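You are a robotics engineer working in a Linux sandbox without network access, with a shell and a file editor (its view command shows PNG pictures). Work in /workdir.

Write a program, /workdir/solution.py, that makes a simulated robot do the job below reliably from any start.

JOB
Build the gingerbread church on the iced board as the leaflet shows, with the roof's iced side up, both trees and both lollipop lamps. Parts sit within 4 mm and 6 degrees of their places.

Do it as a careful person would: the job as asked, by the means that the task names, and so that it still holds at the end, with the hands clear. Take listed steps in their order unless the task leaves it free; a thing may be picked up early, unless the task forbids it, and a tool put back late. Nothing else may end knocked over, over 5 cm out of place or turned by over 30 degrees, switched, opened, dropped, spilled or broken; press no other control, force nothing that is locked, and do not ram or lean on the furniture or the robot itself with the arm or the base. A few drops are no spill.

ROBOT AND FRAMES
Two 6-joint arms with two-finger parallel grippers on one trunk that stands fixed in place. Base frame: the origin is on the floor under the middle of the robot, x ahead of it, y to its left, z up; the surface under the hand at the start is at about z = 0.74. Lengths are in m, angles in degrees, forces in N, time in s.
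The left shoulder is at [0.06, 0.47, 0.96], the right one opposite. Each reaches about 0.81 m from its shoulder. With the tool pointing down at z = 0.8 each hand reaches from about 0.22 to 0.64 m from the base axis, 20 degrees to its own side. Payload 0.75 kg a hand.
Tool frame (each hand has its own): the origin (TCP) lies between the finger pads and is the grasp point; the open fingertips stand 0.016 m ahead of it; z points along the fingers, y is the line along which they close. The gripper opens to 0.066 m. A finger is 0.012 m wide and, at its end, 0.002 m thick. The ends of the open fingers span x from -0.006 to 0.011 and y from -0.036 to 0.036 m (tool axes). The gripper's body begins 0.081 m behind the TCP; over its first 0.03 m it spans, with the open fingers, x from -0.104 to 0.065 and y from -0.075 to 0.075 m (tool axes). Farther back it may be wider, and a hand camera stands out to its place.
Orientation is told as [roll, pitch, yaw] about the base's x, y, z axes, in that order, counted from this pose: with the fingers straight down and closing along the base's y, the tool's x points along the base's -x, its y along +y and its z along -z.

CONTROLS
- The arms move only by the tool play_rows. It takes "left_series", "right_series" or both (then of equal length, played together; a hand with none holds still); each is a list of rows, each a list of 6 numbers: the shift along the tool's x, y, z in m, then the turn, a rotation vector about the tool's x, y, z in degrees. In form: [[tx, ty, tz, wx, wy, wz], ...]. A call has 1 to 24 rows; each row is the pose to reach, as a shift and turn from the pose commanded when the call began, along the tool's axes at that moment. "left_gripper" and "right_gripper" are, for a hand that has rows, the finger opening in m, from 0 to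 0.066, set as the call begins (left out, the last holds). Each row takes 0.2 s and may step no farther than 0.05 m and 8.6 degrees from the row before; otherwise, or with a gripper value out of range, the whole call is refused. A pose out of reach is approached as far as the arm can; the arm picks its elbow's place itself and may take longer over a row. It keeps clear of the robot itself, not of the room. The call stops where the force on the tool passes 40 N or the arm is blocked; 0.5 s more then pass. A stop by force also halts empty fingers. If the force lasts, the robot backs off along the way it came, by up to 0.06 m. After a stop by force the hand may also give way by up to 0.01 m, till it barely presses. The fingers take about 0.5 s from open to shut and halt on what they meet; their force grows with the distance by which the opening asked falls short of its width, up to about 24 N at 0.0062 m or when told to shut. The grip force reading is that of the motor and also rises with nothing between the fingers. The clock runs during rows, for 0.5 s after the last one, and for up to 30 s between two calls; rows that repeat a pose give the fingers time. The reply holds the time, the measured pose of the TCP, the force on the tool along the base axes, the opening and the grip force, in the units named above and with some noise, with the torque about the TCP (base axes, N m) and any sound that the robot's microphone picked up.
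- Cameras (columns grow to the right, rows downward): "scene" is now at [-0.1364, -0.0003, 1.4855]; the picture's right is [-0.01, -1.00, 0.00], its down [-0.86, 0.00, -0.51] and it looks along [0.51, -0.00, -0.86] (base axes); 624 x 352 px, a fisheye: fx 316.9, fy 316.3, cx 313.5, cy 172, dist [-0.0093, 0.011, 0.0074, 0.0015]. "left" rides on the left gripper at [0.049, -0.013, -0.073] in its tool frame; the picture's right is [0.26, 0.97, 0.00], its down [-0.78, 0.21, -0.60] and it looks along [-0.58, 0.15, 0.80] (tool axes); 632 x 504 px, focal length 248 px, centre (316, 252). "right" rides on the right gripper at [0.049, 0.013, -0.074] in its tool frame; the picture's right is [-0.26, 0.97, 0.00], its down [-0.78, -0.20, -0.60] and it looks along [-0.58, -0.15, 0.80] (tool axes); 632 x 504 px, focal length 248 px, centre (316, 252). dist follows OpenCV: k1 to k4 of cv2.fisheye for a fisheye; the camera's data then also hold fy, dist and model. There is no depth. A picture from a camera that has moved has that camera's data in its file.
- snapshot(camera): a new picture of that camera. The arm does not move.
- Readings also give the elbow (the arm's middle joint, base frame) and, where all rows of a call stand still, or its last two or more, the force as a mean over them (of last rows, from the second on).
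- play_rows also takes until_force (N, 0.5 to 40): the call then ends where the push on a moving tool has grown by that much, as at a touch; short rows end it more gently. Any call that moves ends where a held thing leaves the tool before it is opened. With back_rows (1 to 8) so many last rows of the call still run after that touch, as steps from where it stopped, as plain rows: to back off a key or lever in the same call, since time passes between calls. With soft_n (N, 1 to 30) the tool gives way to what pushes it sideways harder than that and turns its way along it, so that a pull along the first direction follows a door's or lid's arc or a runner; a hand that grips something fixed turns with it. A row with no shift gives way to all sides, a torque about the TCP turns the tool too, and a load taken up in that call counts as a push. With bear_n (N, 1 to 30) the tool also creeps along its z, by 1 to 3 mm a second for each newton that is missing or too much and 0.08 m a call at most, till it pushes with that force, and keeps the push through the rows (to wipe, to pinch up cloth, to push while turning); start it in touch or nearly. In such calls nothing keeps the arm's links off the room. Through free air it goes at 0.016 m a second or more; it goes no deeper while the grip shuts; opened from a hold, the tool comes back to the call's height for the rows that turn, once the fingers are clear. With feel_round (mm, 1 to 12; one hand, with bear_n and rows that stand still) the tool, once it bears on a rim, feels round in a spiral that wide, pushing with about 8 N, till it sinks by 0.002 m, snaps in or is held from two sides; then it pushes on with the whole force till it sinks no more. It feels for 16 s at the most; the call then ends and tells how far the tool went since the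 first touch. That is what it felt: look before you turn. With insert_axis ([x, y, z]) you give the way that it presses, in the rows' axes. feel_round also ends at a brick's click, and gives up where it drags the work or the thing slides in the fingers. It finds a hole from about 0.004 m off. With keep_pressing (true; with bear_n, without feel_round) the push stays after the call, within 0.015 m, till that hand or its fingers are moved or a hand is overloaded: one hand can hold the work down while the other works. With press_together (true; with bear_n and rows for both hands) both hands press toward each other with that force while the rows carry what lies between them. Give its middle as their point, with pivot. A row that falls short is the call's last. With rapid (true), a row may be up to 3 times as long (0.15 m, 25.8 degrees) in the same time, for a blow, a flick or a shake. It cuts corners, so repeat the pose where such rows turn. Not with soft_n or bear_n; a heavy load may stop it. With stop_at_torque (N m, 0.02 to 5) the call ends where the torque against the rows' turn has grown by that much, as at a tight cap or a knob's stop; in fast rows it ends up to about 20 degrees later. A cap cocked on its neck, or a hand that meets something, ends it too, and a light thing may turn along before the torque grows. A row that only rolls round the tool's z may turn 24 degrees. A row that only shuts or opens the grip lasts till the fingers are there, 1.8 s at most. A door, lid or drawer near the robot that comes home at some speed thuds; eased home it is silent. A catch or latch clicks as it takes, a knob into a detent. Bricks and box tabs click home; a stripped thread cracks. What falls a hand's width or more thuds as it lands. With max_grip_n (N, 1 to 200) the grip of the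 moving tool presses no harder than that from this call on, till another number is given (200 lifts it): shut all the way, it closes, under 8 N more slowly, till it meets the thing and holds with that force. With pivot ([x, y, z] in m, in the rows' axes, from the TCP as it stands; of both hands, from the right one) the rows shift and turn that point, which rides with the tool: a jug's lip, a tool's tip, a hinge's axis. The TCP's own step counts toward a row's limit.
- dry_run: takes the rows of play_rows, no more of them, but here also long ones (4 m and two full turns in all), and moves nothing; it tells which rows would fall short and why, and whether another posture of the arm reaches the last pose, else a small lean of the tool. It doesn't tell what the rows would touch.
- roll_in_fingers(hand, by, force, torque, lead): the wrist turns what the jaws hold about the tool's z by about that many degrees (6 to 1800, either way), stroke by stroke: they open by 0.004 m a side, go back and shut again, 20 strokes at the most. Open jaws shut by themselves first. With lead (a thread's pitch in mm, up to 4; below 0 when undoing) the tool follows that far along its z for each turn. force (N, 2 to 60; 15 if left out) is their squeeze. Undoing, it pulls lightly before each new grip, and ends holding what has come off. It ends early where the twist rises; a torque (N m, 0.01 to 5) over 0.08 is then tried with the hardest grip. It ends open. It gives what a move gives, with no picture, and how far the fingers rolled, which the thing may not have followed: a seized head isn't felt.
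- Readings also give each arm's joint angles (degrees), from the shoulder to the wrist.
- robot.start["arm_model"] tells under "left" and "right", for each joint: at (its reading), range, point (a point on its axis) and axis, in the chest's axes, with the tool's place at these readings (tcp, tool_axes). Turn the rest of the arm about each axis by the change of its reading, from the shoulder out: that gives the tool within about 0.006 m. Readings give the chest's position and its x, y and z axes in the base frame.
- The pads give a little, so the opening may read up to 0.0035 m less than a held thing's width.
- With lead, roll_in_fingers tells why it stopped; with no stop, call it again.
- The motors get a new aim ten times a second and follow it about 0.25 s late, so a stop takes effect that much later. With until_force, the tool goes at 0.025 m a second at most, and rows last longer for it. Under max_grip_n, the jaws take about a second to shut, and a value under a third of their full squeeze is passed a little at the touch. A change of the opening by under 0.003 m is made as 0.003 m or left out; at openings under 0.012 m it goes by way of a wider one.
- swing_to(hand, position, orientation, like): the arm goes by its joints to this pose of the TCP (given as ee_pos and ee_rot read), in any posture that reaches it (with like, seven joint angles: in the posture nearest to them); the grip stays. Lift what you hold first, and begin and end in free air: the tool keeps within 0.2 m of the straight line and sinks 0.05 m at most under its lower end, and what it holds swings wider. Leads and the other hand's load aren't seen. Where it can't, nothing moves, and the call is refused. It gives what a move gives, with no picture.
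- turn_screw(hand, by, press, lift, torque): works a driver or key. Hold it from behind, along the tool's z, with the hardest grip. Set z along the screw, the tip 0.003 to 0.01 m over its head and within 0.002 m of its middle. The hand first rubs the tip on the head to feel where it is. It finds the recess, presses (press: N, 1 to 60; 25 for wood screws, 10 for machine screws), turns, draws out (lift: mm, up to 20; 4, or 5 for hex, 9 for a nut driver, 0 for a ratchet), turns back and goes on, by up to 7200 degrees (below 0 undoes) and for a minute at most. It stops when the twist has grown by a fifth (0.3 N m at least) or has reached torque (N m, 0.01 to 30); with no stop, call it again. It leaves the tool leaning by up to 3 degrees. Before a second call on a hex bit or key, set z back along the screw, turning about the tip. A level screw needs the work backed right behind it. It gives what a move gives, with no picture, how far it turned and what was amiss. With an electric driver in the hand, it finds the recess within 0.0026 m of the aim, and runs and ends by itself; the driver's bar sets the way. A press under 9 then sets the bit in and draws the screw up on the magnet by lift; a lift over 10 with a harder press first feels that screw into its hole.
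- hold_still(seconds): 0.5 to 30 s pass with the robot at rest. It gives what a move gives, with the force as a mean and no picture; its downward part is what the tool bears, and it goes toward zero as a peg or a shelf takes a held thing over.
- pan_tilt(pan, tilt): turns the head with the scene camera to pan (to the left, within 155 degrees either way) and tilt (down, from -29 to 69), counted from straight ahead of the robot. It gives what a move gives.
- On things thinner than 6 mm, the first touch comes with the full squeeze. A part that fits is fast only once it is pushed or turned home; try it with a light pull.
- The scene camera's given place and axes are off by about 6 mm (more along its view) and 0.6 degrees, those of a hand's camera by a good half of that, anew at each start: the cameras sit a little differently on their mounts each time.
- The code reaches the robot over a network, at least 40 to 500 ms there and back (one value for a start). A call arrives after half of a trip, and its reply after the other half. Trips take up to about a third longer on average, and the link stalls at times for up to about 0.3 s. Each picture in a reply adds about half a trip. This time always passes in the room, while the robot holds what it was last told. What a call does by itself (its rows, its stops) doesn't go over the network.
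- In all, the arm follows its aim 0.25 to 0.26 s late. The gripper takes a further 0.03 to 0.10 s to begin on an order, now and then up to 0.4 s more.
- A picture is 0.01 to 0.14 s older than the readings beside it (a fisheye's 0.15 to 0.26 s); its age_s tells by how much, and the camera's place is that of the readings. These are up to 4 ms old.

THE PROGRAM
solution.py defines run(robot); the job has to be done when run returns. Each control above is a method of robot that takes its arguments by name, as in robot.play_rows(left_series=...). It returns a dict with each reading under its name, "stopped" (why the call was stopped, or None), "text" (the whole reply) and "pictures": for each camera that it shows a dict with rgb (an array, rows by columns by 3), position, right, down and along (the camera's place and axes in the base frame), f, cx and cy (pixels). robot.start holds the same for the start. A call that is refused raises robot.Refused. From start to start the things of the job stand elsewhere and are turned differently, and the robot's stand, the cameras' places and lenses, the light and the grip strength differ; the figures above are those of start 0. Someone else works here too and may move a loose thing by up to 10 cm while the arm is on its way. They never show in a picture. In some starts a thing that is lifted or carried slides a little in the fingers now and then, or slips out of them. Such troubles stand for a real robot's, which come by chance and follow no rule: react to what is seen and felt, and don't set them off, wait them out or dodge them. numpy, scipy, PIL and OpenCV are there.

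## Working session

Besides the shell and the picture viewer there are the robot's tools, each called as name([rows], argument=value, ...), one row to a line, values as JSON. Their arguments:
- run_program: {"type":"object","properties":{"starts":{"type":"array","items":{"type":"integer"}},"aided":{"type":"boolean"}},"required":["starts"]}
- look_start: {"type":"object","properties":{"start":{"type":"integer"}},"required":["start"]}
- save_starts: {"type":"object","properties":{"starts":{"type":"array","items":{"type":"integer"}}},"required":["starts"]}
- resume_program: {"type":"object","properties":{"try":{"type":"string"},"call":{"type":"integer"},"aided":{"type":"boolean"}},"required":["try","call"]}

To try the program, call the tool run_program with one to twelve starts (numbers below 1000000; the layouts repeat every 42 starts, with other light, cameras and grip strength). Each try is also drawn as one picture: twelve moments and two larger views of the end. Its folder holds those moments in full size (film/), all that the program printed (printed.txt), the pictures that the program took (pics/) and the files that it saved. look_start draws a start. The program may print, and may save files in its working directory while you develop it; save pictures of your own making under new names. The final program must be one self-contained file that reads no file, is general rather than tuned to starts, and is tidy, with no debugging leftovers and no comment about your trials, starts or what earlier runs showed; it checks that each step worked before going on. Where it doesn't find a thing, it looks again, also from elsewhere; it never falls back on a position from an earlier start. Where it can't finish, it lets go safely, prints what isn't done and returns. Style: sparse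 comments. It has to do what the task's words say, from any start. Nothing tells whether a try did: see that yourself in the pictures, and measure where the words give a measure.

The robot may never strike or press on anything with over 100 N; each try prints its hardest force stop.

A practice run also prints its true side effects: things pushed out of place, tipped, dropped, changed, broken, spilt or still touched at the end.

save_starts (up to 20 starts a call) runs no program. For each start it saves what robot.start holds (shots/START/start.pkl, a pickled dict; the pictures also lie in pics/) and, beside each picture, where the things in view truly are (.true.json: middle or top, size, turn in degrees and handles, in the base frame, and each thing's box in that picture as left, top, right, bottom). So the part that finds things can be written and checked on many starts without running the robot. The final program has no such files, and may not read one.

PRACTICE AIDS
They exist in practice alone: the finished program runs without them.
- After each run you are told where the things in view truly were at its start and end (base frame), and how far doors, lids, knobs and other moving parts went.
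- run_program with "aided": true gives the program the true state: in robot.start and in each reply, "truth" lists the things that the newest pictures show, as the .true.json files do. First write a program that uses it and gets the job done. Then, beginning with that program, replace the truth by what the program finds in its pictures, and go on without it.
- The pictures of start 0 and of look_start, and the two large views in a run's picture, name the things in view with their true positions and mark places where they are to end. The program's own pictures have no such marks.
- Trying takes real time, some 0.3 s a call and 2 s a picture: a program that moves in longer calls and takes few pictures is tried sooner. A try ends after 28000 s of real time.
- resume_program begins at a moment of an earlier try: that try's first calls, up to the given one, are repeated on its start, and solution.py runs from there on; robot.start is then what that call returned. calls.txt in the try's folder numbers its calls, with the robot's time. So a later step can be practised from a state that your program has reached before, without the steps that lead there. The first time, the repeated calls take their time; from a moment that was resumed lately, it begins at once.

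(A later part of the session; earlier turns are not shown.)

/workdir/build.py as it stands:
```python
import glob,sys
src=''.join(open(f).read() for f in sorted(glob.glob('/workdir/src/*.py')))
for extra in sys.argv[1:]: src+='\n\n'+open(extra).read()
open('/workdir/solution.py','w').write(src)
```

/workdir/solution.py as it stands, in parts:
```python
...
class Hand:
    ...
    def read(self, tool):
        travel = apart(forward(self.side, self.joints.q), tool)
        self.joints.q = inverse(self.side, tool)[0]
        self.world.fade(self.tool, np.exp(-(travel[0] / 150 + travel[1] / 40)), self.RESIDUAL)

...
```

run_program(starts=[238,52,96,80,81,104,149,192], aided=true)

```text
start 238: the program ran to its end; ended at 165 s after 59 calls; force stops 0; side effects: none; picture: runs/075_start238/film.png
truly, at the start (base frame, m): iced cake board middle [0.489, 0.032, 0.751], turned -88.0 degrees; gingerbread gable middle [0.51, 0.43, 0.804], turned 0.0 degrees; nave wall middle [0.51, 0.296, 0.781], turned 0.0 degrees; roof panel middle [0.34, 0.43, 0.785], turned 0.0 degrees; tower wall middle [0.534, -0.166, 0.81], turned 2.0 degrees; tower wall middle [0.54, -0.299, 0.81], turned 2.0 degrees; cookie tree half middle [0.419, -0.17, 0.779], turned 2.0 degrees; cookie tree half middle [0.425, -0.304, 0.785], turned 2.0 degrees; lollipop middle [0.298, 0.191, 0.751], turned 145.0 degrees; gingerbread gable middle [0.51, 0.364, 0.804], turned 0.0 degrees; nave wall middle [0.51, 0.23, 0.781], turned 0.0 degrees; roof panel middle [0.34, 0.364, 0.785], turned 0.0 degrees; tower wall middle [0.537, -0.232, 0.81], turned 2.0 degrees; tower wall middle [0.543, -0.365, 0.81], turned 2.0 degrees; cookie tree half middle [0.422, -0.236, 0.779],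 turned 2.0 degrees; cookie tree half middle [0.428, -0.37, 0.785], turned 2.0 degrees
truly, at the end (base frame, m): iced cake board middle [0.489, 0.032, 0.751], turned -88.0 degrees; gingerbread gable middle [0.51, 0.43, 0.804], turned 0.0 degrees; nave wall middle [0.51, 0.296, 0.781], turned 0.0 degrees; roof panel middle [0.34, 0.43, 0.785], turned 0.0 degrees; tower wall middle [0.534, -0.166, 0.81], turned 2.0 degrees; tower wall middle [0.54, -0.299, 0.81], turned 2.0 degrees; cookie tree half middle [0.419, -0.17, 0.779], turned 2.0 degrees; cookie tree half middle [0.425, -0.304, 0.785], turned 2.0 degrees; lollipop middle [0.312, 0.1, 0.746], turned -164.0 degrees; gingerbread gable middle [0.51, 0.364, 0.804], turned 0.0 degrees; nave wall middle [0.51, 0.23, 0.781], turned 0.0 degrees; roof panel middle [0.34, 0.364, 0.785], turned 0.0 degrees; tower wall middle [0.537, -0.232, 0.81], turned 2.0 degrees; tower wall middle [0.543, -0.365, 0.81], turned 2.0 degrees; cookie tree half middle [0.422, -0.236, 0.779], turned 2.0 degrees; cookie tree half middle [0.428, -0.37, 0.785], turned 2.0 degrees
calls 59 real 232 s cpu 53

start 52: the program ran to its end; ended at 164 s after 58 calls; force stops 0; side effects: none; picture: runs/075_start52/film.png
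truly, at the start (base frame, m): iced cake board middle [0.474, 0.139, 0.751], turned -90.0 degrees; gingerbread gable middle [0.51, 0.53, 0.804], turned 0.0 degrees; nave wall middle [0.51, 0.396, 0.781], turned 0.0 degrees; roof panel middle [0.34, 0.53, 0.785], turned 0.0 degrees; tower wall middle [0.522, -0.067, 0.81], turned 0.0 degrees; tower wall middle [0.522, -0.201, 0.81], turned 0.0 degrees; cookie tree half middle [0.407, -0.067, 0.779], turned 0.0 degrees; cookie tree half middle [0.407, -0.201, 0.785], turned 0.0 degrees; lollipop middle [0.323, 0.317, 0.757], turned -32.0 degrees; gingerbread gable middle [0.51, 0.464, 0.804], turned 0.0 degrees; nave wall middle [0.51, 0.33, 0.781], turned 0.0 degrees; roof panel middle [0.34, 0.464, 0.785], turned 0.0 degrees; tower wall middle [0.522, -0.133, 0.81], turned 0.0 degrees; tower wall middle [0.522, -0.267, 0.81], turned 0.0 degrees; cookie tree half middle [0.407, -0.133, 0.779], turned 0.0 degrees; cookie tree half middle [0.407, -0.267, 0.785], turned 0.0 degrees
truly, at the end (base frame, m): iced cake board middle [0.474, 0.139, 0.751], turned -90.0 degrees; gingerbread gable middle [0.51, 0.53, 0.804], turned 0.0 degrees; nave wall middle [0.51, 0.396, 0.781], turned 0.0 degrees; roof panel middle [0.34, 0.53, 0.785], turned 0.0 degrees; tower wall middle [0.522, -0.067, 0.81], turned 0.0 degrees; tower wall middle [0.522, -0.201, 0.81], turned 0.0 degrees; cookie tree half middle [0.407, -0.067, 0.779], turned 0.0 degrees; cookie tree half middle [0.407, -0.201, 0.785], turned 0.0 degrees; lollipop middle [0.323, 0.318, 0.757], turned -32.0 degrees; gingerbread gable middle [0.51, 0.464, 0.804], turned 0.0 degrees; nave wall middle [0.51, 0.33, 0.781], turned 0.0 degrees; roof panel middle [0.34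, 0.464, 0.785], turned 0.0 degrees; tower wall middle [0.522, -0.133, 0.81], turned 0.0 degrees; tower wall middle [0.522, -0.267, 0.81], turned 0.0 degrees; cookie tree half middle [0.407, -0.133, 0.779], turned 0.0 degrees; cookie tree half middle [0.407, -0.267, 0.785], turned 0.0 degrees
calls 58 real 210 s cpu 47

start 96: the program ran to its end; ended at 229 s after 81 calls; force stops 0; side effects: none; picture: runs/075_start96/film.png
truly, at the start (base frame, m): iced cake board middle [0.405, 0.13, 0.751], turned -90.0 degrees; gingerbread gable middle [0.46, 0.53, 0.804], turned 0.0 degrees; nave wall middle [0.46, 0.396, 0.781], turned 0.0 degrees; roof panel middle [0.29, 0.53, 0.785], turned 0.0 degrees; tower wall middle [0.467, -0.072, 0.81], turned 0.0 degrees; tower wall middle [0.467, -0.206, 0.81], turned 0.0 degrees; cookie tree half middle [0.352, -0.072, 0.779], turned 0.0 degrees; cookie tree half middle [0.352, -0.206, 0.785], turned 0.0 degrees; lollipop middle [0.297, 0.302, 0.75], turned -1.0 degrees; gingerbread gable middle [0.46, 0.464, 0.804], turned 0.0 degrees; nave wall middle [0.46, 0.33, 0.781], turned 0.0 degrees; roof panel middle [0.29, 0.464, 0.785], turned 0.0 degrees; tower wall middle [0.467, -0.138, 0.81], turned 0.0 degrees; tower wall middle [0.467, -0.272, 0.81], turned 0.0 degrees; cookie tree half middle [0.352, -0.138, 0.779], turned 0.0 degrees; cookie tree half middle [0.352, -0.272, 0.785], turned 0.0 degrees
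truly, at the end (base frame, m): iced cake board middle [0.405, 0.13, 0.751], turned -90.0 degrees; gingerbread gable middle [0.46, 0.53, 0.804], turned 0.0 degrees; nave wall middle [0.46, 0.396, 0.781], turned 0.0 degrees; roof panel middle [0.29, 0.53, 0.785], turned 0.0 degrees; tower wall middle [0.467, -0.072, 0.81], turned 0.0 degrees; tower wall middle [0.467, -0.206, 0.81], turned 0.0 degrees; cookie tree half middle [0.352, -0.072, 0.779], turned 0.0 degrees; cookie tree half middle [0.352, -0.206, 0.785], turned 0.0 degrees; lollipop middle [0.401, 0.608, 0.746], turned -77.0 degrees; gingerbread gable middle [0.46, 0.464, 0.804], turned 0.0 degrees; nave wall middle [0.46, 0.33, 0.781], turned 0.0 degrees; roof panel middle [0.29, 0.464, 0.785], turned 0.0 degrees; tower wall middle [0.467, -0.138, 0.81], turned 0.0 degrees; tower wall middle [0.467, -0.272, 0.81], turned 0.0 degrees; cookie tree half middle [0.352, -0.138, 0.779], turned 0.0 degrees; cookie tree half middle [0.352, -0.272, 0.785], turned 0.0 degrees
calls 81 real 269 s cpu 61

start 80: the program ran to its end; ended at 148 s after 57 calls; force stops 0; side effects: none; picture: runs/075_start80/film.png
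truly, at the start (base frame, m): iced cake board middle [0.505, 0.13, 0.751], turned -90.0 degrees; gingerbread gable middle [0.56, 0.53, 0.804], turned 0.0 degrees; nave wall middle [0.56, 0.396, 0.781], turned 0.0 degrees; roof panel middle [0.39, 0.53, 0.785], turned 0.0 degrees; tower wall middle [0.585, -0.061, 0.81], turned 6.0 degrees; tower wall middle [0.598, -0.194, 0.81], turned 6.0 degrees; cookie tree half middle [0.471, -0.072, 0.779], turned 6.0 degrees; cookie tree half middle [0.484, -0.205, 0.785], turned 6.0 degrees; lollipop middle [0.379, 0.307, 0.757], turned 89.0 degrees; gingerbread gable middle [0.56, 0.464, 0.804], turned 0.0 degrees; nave wall middle [0.56, 0.33, 0.781], turned 0.0 degrees; roof panel middle [0.39, 0.464, 0.785], turned 0.0 degrees; tower wall middle [0.592, -0.126, 0.81], turned 6.0 degrees; tower wall middle [0.605, -0.26, 0.81], turned 6.0 degrees; cookie tree half middle [0.477, -0.138, 0.779], turned 6.0 degrees; cookie tree half middle [0.49, -0.271, 0.785], turned 6.0 degrees
truly, at the end (base frame, m): iced cake board middle [0.505, 0.13, 0.751], turned -90.0 degrees; gingerbread gable middle [0.56, 0.53, 0.804], turned 0.0 degrees; nave wall middle [0.56, 0.396, 0.781], turned 0.0 degrees; roof panel middle [0.39, 0.53, 0.785], turned 0.0 degrees; tower wall middle [0.585, -0.061, 0.81], turned 6.0 degrees; tower wall middle [0.598, -0.194, 0.81], turned 6.0 degrees; cookie tree half middle [0.471, -0.072, 0.779], turned 6.0 degrees; cookie tree half middle [0.484, -0.205, 0.785], turned 6.0 degrees; lollipop middle [0.378, 0.307, 0.754], turned 88.0 degrees; gingerbread gable middle [0.56, 0.464, 0.804], turned 0.0 degrees; nave wall middle [0.56, 0.33, 0.781], turned 0.0 degrees; roof panel middle [0.39, 0.464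, 0.785], turned 0.0 degrees; tower wall middle [0.592, -0.126, 0.81], turned 6.0 degrees; tower wall middle [0.605, -0.26, 0.81], turned 6.0 degrees; cookie tree half middle [0.477, -0.138, 0.779], turned 6.0 degrees; cookie tree half middle [0.49, -0.271, 0.785], turned 6.0 degrees
calls 57 real 207 s cpu 50

start 81: the program ran to its end; ended at 142 s after 55 calls; force stops 0; side effects: none; picture: runs/075_start81/film.png
truly, at the start (base frame, m): iced cake board middle [0.474, 0.181, 0.751], turned -89.0 degrees; gingerbread gable middle [0.51, 0.58, 0.804], turned 0.0 degrees; nave wall middle [0.51, 0.446, 0.781], turned 0.0 degrees; roof panel middle [0.34, 0.58, 0.785], turned 0.0 degrees; tower wall middle [0.535, -0.014, 0.81], turned -1.0 degrees; tower wall middle [0.531, -0.147, 0.81], turned -1.0 degrees; cookie tree half middle [0.42, -0.011, 0.779], turned -1.0 degrees; cookie tree half middle [0.416, -0.145, 0.785], turned -1.0 degrees; gingerbread gable middle [0.51, 0.514, 0.804], turned 0.0 degrees; nave wall middle [0.51, 0.38, 0.781], turned 0.0 degrees; roof panel middle [0.34, 0.514, 0.785], turned 0.0 degrees; tower wall middle [0.533, -0.08, 0.81], turned -1.0 degrees; tower wall middle [0.53, -0.213, 0.81], turned -1.0 degrees; cookie tree half middle [0.418, -0.077, 0.779], turned -1.0 degrees; cookie tree half middle [0.415, -0.211, 0.785], turned -1.0 degrees; lollipop middle [0.321, 0.38, 0.757], turned -34.0 degrees
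truly, at the end (base frame, m): iced cake board middle [0.474, 0.181, 0.751], turned -89.0 degrees; gingerbread gable middle [0.51, 0.58, 0.804], turned 0.0 degrees; nave wall middle [0.51, 0.446, 0.781], turned 0.0 degrees; roof panel middle [0.34, 0.58, 0.785], turned 0.0 degrees; tower wall middle [0.535, -0.014, 0.81], turned -1.0 degrees; tower wall middle [0.531, -0.147, 0.81], turned -1.0 degrees; cookie tree half middle [0.42, -0.011, 0.779], turned -1.0 degrees; cookie tree half middle [0.416, -0.145, 0.785], turned -1.0 degrees; gingerbread gable middle [0.51, 0.514, 0.804], turned 0.0 degrees; nave wall middle [0.51, 0.38, 0.781], turned 0.0 degrees; roof panel middle [0.34, 0.514, 0.785], turned 0.0 degrees; tower wall middle [0.533, -0.08, 0.81], turned -1.0 degrees; tower wall middle [0.53, -0.213, 0.81], turned -1.0 degrees; cookie tree half middle [0.418, -0.077, 0.779], turned -1.0 degrees; cookie tree half middle [0.415, -0.211, 0.785], turned -1.0 degrees; lollipop middle [0.304, 0.166, 0.746], turned -1.0 degrees
calls 55 real 209 s cpu 52

start 104: the program ran to its end; ended at 171 s after 58 calls; force stops 0; side effects: none; picture: runs/075_start104/film.png
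truly, at the start (base frame, m): iced cake board middle [0.453, 0.106, 0.751], turned -4.0 degrees; gingerbread gable middle [0.51, 0.53, 0.804], turned 0.0 degrees; nave wall middle [0.51, 0.396, 0.781], turned 0.0 degrees; roof panel middle [0.34, 0.53, 0.785], turned 0.0 degrees; tower wall middle [0.545, -0.07, 0.81], turned 0.0 degrees; tower wall middle [0.545, -0.204, 0.81], turned 0.0 degrees; cookie tree half middle [0.43, -0.07, 0.779], turned 0.0 degrees; cookie tree half middle [0.43, -0.204, 0.785], turned 0.0 degrees; lollipop middle [0.286, 0.363, 0.757], turned 75.0 degrees; gingerbread gable middle [0.51, 0.464, 0.804], turned 0.0 degrees; nave wall middle [0.51, 0.33, 0.781], turned 0.0 degrees; roof panel middle [0.34, 0.464, 0.785], turned 0.0 degrees; tower wall middle [0.545, -0.136, 0.81], turned 0.0 degrees; tower wall middle [0.545, -0.27, 0.81], turned 0.0 degrees; cookie tree half middle [0.43, -0.136, 0.779], turned 0.0 degrees; cookie tree half middle [0.43, -0.27, 0.785], turned 0.0 degrees
truly, at the end (base frame, m): iced cake board middle [0.453, 0.106, 0.751], turned -4.0 degrees; gingerbread gable middle [0.51, 0.53, 0.804], turned 0.0 degrees; nave wall middle [0.51, 0.396, 0.781], turned 0.0 degrees; roof panel middle [0.34, 0.53, 0.785], turned 0.0 degrees; tower wall middle [0.545, -0.07, 0.81], turned 0.0 degrees; tower wall middle [0.545, -0.204, 0.81], turned 0.0 degrees; cookie tree half middle [0.43, -0.07, 0.779], turned 0.0 degrees; cookie tree half middle [0.43, -0.204, 0.785], turned 0.0 degrees; lollipop middle [0.318, 0.62, 0.746], turned 170.0 degrees; gingerbread gable middle [0.51, 0.464, 0.804], turned 0.0 degrees; nave wall middle [0.51, 0.33, 0.781], turned 0.0 degrees; roof panel middle [0.34, 0.464, 0.785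], turned 0.0 degrees; tower wall middle [0.545, -0.136, 0.81], turned 0.0 degrees; tower wall middle [0.545, -0.27, 0.81], turned 0.0 degrees; cookie tree half middle [0.43, -0.136, 0.779], turned 0.0 degrees; cookie tree half middle [0.43, -0.27, 0.785], turned 0.0 degrees
calls 58 real 215 s cpu 49

start 149: the program ran to its end; ended at 220 s after 80 calls; force stops 0; side effects: none; picture: runs/075_start149/film.png
truly, at the start (base frame, m): iced cake board middle [0.505, 0.23, 0.751], turned -90.0 degrees; gingerbread gable middle [0.56, 0.63, 0.804], turned 0.0 degrees; nave wall middle [0.56, 0.496, 0.781], turned 0.0 degrees; roof panel middle [0.39, 0.63, 0.785], turned 0.0 degrees; tower wall middle [0.604, 0.038, 0.81], turned 2.0 degrees; tower wall middle [0.609, -0.096, 0.81], turned 2.0 degrees; cookie tree half middle [0.489, 0.033, 0.779], turned 2.0 degrees; cookie tree half middle [0.494, -0.1, 0.785], turned 2.0 degrees; lollipop middle [0.438, 0.402, 0.757], turned 160.0 degrees; gingerbread gable middle [0.56, 0.564, 0.804], turned 0.0 degrees; nave wall middle [0.56, 0.43, 0.781], turned 0.0 degrees; roof panel middle [0.39, 0.564, 0.785], turned 0.0 degrees; tower wall middle [0.606, -0.028, 0.81], turned 2.0 degrees; tower wall middle [0.611, -0.162, 0.81], turned 2.0 degrees; cookie tree half middle [0.491, -0.033, 0.779], turned 2.0 degrees; cookie tree half middle [0.497, -0.166, 0.785], turned 2.0 degrees
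truly, at the end (base frame, m): iced cake board middle [0.505, 0.23, 0.751], turned -90.0 degrees; gingerbread gable middle [0.56, 0.63, 0.804], turned 0.0 degrees; nave wall middle [0.56, 0.496, 0.781], turned 0.0 degrees; roof panel middle [0.39, 0.63, 0.785], turned 0.0 degrees; tower wall middle [0.604, 0.038, 0.81], turned 2.0 degrees; tower wall middle [0.609, -0.096, 0.81], turned 2.0 degrees; cookie tree half middle [0.489, 0.033, 0.779], turned 2.0 degrees; cookie tree half middle [0.494, -0.1, 0.785], turned 2.0 degrees; lollipop middle [0.354, 0.264, 0.749], turned -155.0 degrees; gingerbread gable middle [0.56, 0.564, 0.804], turned 0.0 degrees; nave wall middle [0.56, 0.43, 0.781], turned 0.0 degrees; roof panel middle [0.39, 0.564, 0.785], turned 0.0 degrees; tower wall middle [0.606, -0.028, 0.81], turned 2.0 degrees; tower wall middle [0.611, -0.162, 0.81], turned 2.0 degrees; cookie tree half middle [0.491, -0.033, 0.779], turned 2.0 degrees; cookie tree half middle [0.497, -0.166, 0.785], turned 2.0 degrees
calls 80 real 267 s cpu 62

start 192: the program ran to its end; ended at 216 s after 79 calls; force stops 0; side effects: none; picture: runs/075_start192/film.png
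truly, at the start (base frame, m): iced cake board middle [0.455, 0.08, 0.751], turned -90.0 degrees; gingerbread gable middle [0.51, 0.48, 0.804], turned 0.0 degrees; nave wall middle [0.51, 0.346, 0.781], turned 0.0 degrees; roof panel middle [0.34, 0.48, 0.785], turned 0.0 degrees; tower wall middle [0.559, -0.119, 0.81], turned 2.0 degrees; tower wall middle [0.565, -0.253, 0.81], turned 2.0 degrees; cookie tree half middle [0.444, -0.124, 0.779], turned 2.0 degrees; cookie tree half middle [0.45, -0.258, 0.785], turned 2.0 degrees; lollipop middle [0.394, 0.282, 0.757], turned 125.0 degrees; gingerbread gable middle [0.51, 0.414, 0.804], turned 0.0 degrees; nave wall middle [0.51, 0.28, 0.781], turned 0.0 degrees; roof panel middle [0.34, 0.414, 0.785], turned 0.0 degrees; tower wall middle [0.562, -0.185, 0.81], turned 2.0 degrees; tower wall middle [0.567, -0.319, 0.81], turned 2.0 degrees; cookie tree half middle [0.447, -0.19, 0.779], turned 2.0 degrees; cookie tree half middle [0.452, -0.324, 0.785], turned 2.0 degrees
truly, at the end (base frame, m): iced cake board middle [0.455, 0.08, 0.751], turned -90.0 degrees; gingerbread gable middle [0.51, 0.48, 0.804], turned 0.0 degrees; nave wall middle [0.51, 0.346, 0.781], turned 0.0 degrees; roof panel middle [0.34, 0.48, 0.785], turned 0.0 degrees; tower wall middle [0.559, -0.119, 0.81], turned 2.0 degrees; tower wall middle [0.565, -0.253, 0.81], turned 2.0 degrees; cookie tree half middle [0.444, -0.124, 0.779], turned 2.0 degrees; cookie tree half middle [0.45, -0.258, 0.785], turned 2.0 degrees; lollipop middle [0.418, 0.301, 0.757], turned 126.0 degrees; gingerbread gable middle [0.51, 0.414, 0.804], turned 0.0 degrees; nave wall middle [0.51, 0.28, 0.781], turned 0.0 degrees; roof panel middle [0.34,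 0.414, 0.785], turned 0.0 degrees; tower wall middle [0.562, -0.185, 0.81], turned 2.0 degrees; tower wall middle [0.567, -0.319, 0.81], turned 2.0 degrees; cookie tree half middle [0.447, -0.19, 0.779], turned 2.0 degrees; cookie tree half middle [0.452, -0.324, 0.785], turned 2.0 degrees
calls 79 real 254 s cpu 58
```

```bash
cd /workdir; ls runs | tail -12; grep -h "lamp \|grip . 0\|take\|FAILED\|put_aside\|hunt" runs/075_start192/log.txt | cut -c1-190 | head -40; echo ----; grep -h "lamp \|grip . 0\|take\|FAILED\|put_aside\|hunt" runs/075_start149/log.txt | cut -c1-190 | head -40
```

```text
071_start238
072_start238
073_start238
074_start238
075_start104
075_start149
075_start192
075_start238
075_start52
075_start80
075_start81
075_start96
  10    17   33 hunt lollipop [399. 281. 750.] 0.79 [0.78 0.62 0.04] [-4.8  1.3  7.2] tilt 90 yaw 125.0 (5.7s)
  12    26   47 hunt lollipop [292. 240. 752.] 0.82 [0.69 0.73 0.  ] - (4.0s)
  16    37   85 hunt cap [ 354. -120.  756.] 0.75 [0. 0. 1.] - (6.5s)
  27    74  146 hunt spire [ 331. -226.  791.] 0.82 [0.01 0.05 1.  ] - (4.4s)
  34    92  166 lamp [0.4  0.28 0.75] (np.float64(21.0), np.float64(30.953310928191193))
  45   119  187 grip l 0 -> 4.0 9.5 N 
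  48   125  191 FAILED in close_on the fingers missed the lollipop
  48   125  191 FAILED in take the fingers missed the lollipop
  48   125  191 FAILED in put_aside the fingers missed the lollipop
  56   152  211 lamp [0.29 0.24 0.76] (np.float64(21.0), np.float64(5.964957421928505))
  64   173  222 grip l 0 -> 20.1 3.2 N 
  64   173  222 take lollipop [  0.8  -0.0   0.8 mm   0.0   0.2   0.0 deg] (8.2s)
  75   203  246 hunt lollipop [404. 574. 744.] 0.81 [0.97 0.23 0.06] - 
  79   215  254 put_aside True (42.9s)
----
  10    15   33 hunt lollipop [399. 407. 750.] 0.77 [-0.03  1.   -0.04] [-2.8  7.2  7.3] tilt 90 yaw -178.0 (7.1s)
  10    15   37 hunt lollipop [443. 394. 748.] 0.74 [ 0.33  0.94 -0.01] [-4.5  8.   8.5] tilt 90 yaw 160.0 
  16    34   84 hunt cap [374.  10. 757.] 0.63 [-0.01  0.    1.  ] - (5.0s)
  28    76  159 hunt spire [ 417. -154.  788.] 0.73 [0.01 0.   1.  ] - (6.9s)
  35    97  180 lamp [0.4  0.41 0.76] (np.float64(21.0), np.float64(6.983700157315435))
  44   122  196 grip l 0 -> 20.0 3.7 N 
  44   122  196 take lollipop [ -0.8   0.0   1.4 mm  -0.0  -0.1  -0.0 deg] (10.3s)
  54   147  217 hunt lollipop [400. 721. 745.] 0.79 [ 0.33  0.94 -0.02] - 
  58   159  225 put_aside True (45.4s)
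  58   159  226 lamp [0.44 0.4  0.76] (np.float64(21.0), np.float64(5.98211652791253))
  67   187  242 grip l 0 -> 17.0 4.7 N 
  67   187  242 take lollipop [  0.3  -0.0   0.1 mm  -0.0   0.1   0.0 deg] (10.3s)
  76   211  261 hunt lollipop [355. 263. 745.] 0.77 [-0.42  0.91 -0.01] [-0.7  1.3  4.3] tilt 90 yaw -155.0 
  80   220  267 put_aside True (40.9s)
```

```bash
cd /workdir; python3 build.py; wc -l solution.py; python3 -c "import ast;ast.parse(open('solution.py').read())"; cat tmp/x_lamps.py; python3 -m pyflakes solution.py 2>&1 | head
```

```text
2283 solution.py
def clear_site(s):
    for p in s.parts[-2:]:
        if p.known and p.middle[1] < 0.42 and abs(p.middle[0] - s.leaflet_anchor[0, 3] + 0.17) < 0.12:
            G, w, c = grasps('lollipop', True)
            st = s.picking(p, G, w, c, 40, s.obstacles([p]))
            b = st.settle(0)
            say('lamp', p.middle, b and (w[b[1]], st.costs[b]))
            if b and w[b[1]] != 17.8:
                try:
                    s.put_aside(p)
                except Failed:
                    s.tidy_up()
    raise SystemExit


Builder.draw_board_near = clear_site
python3.13: No module named pyflakes
```

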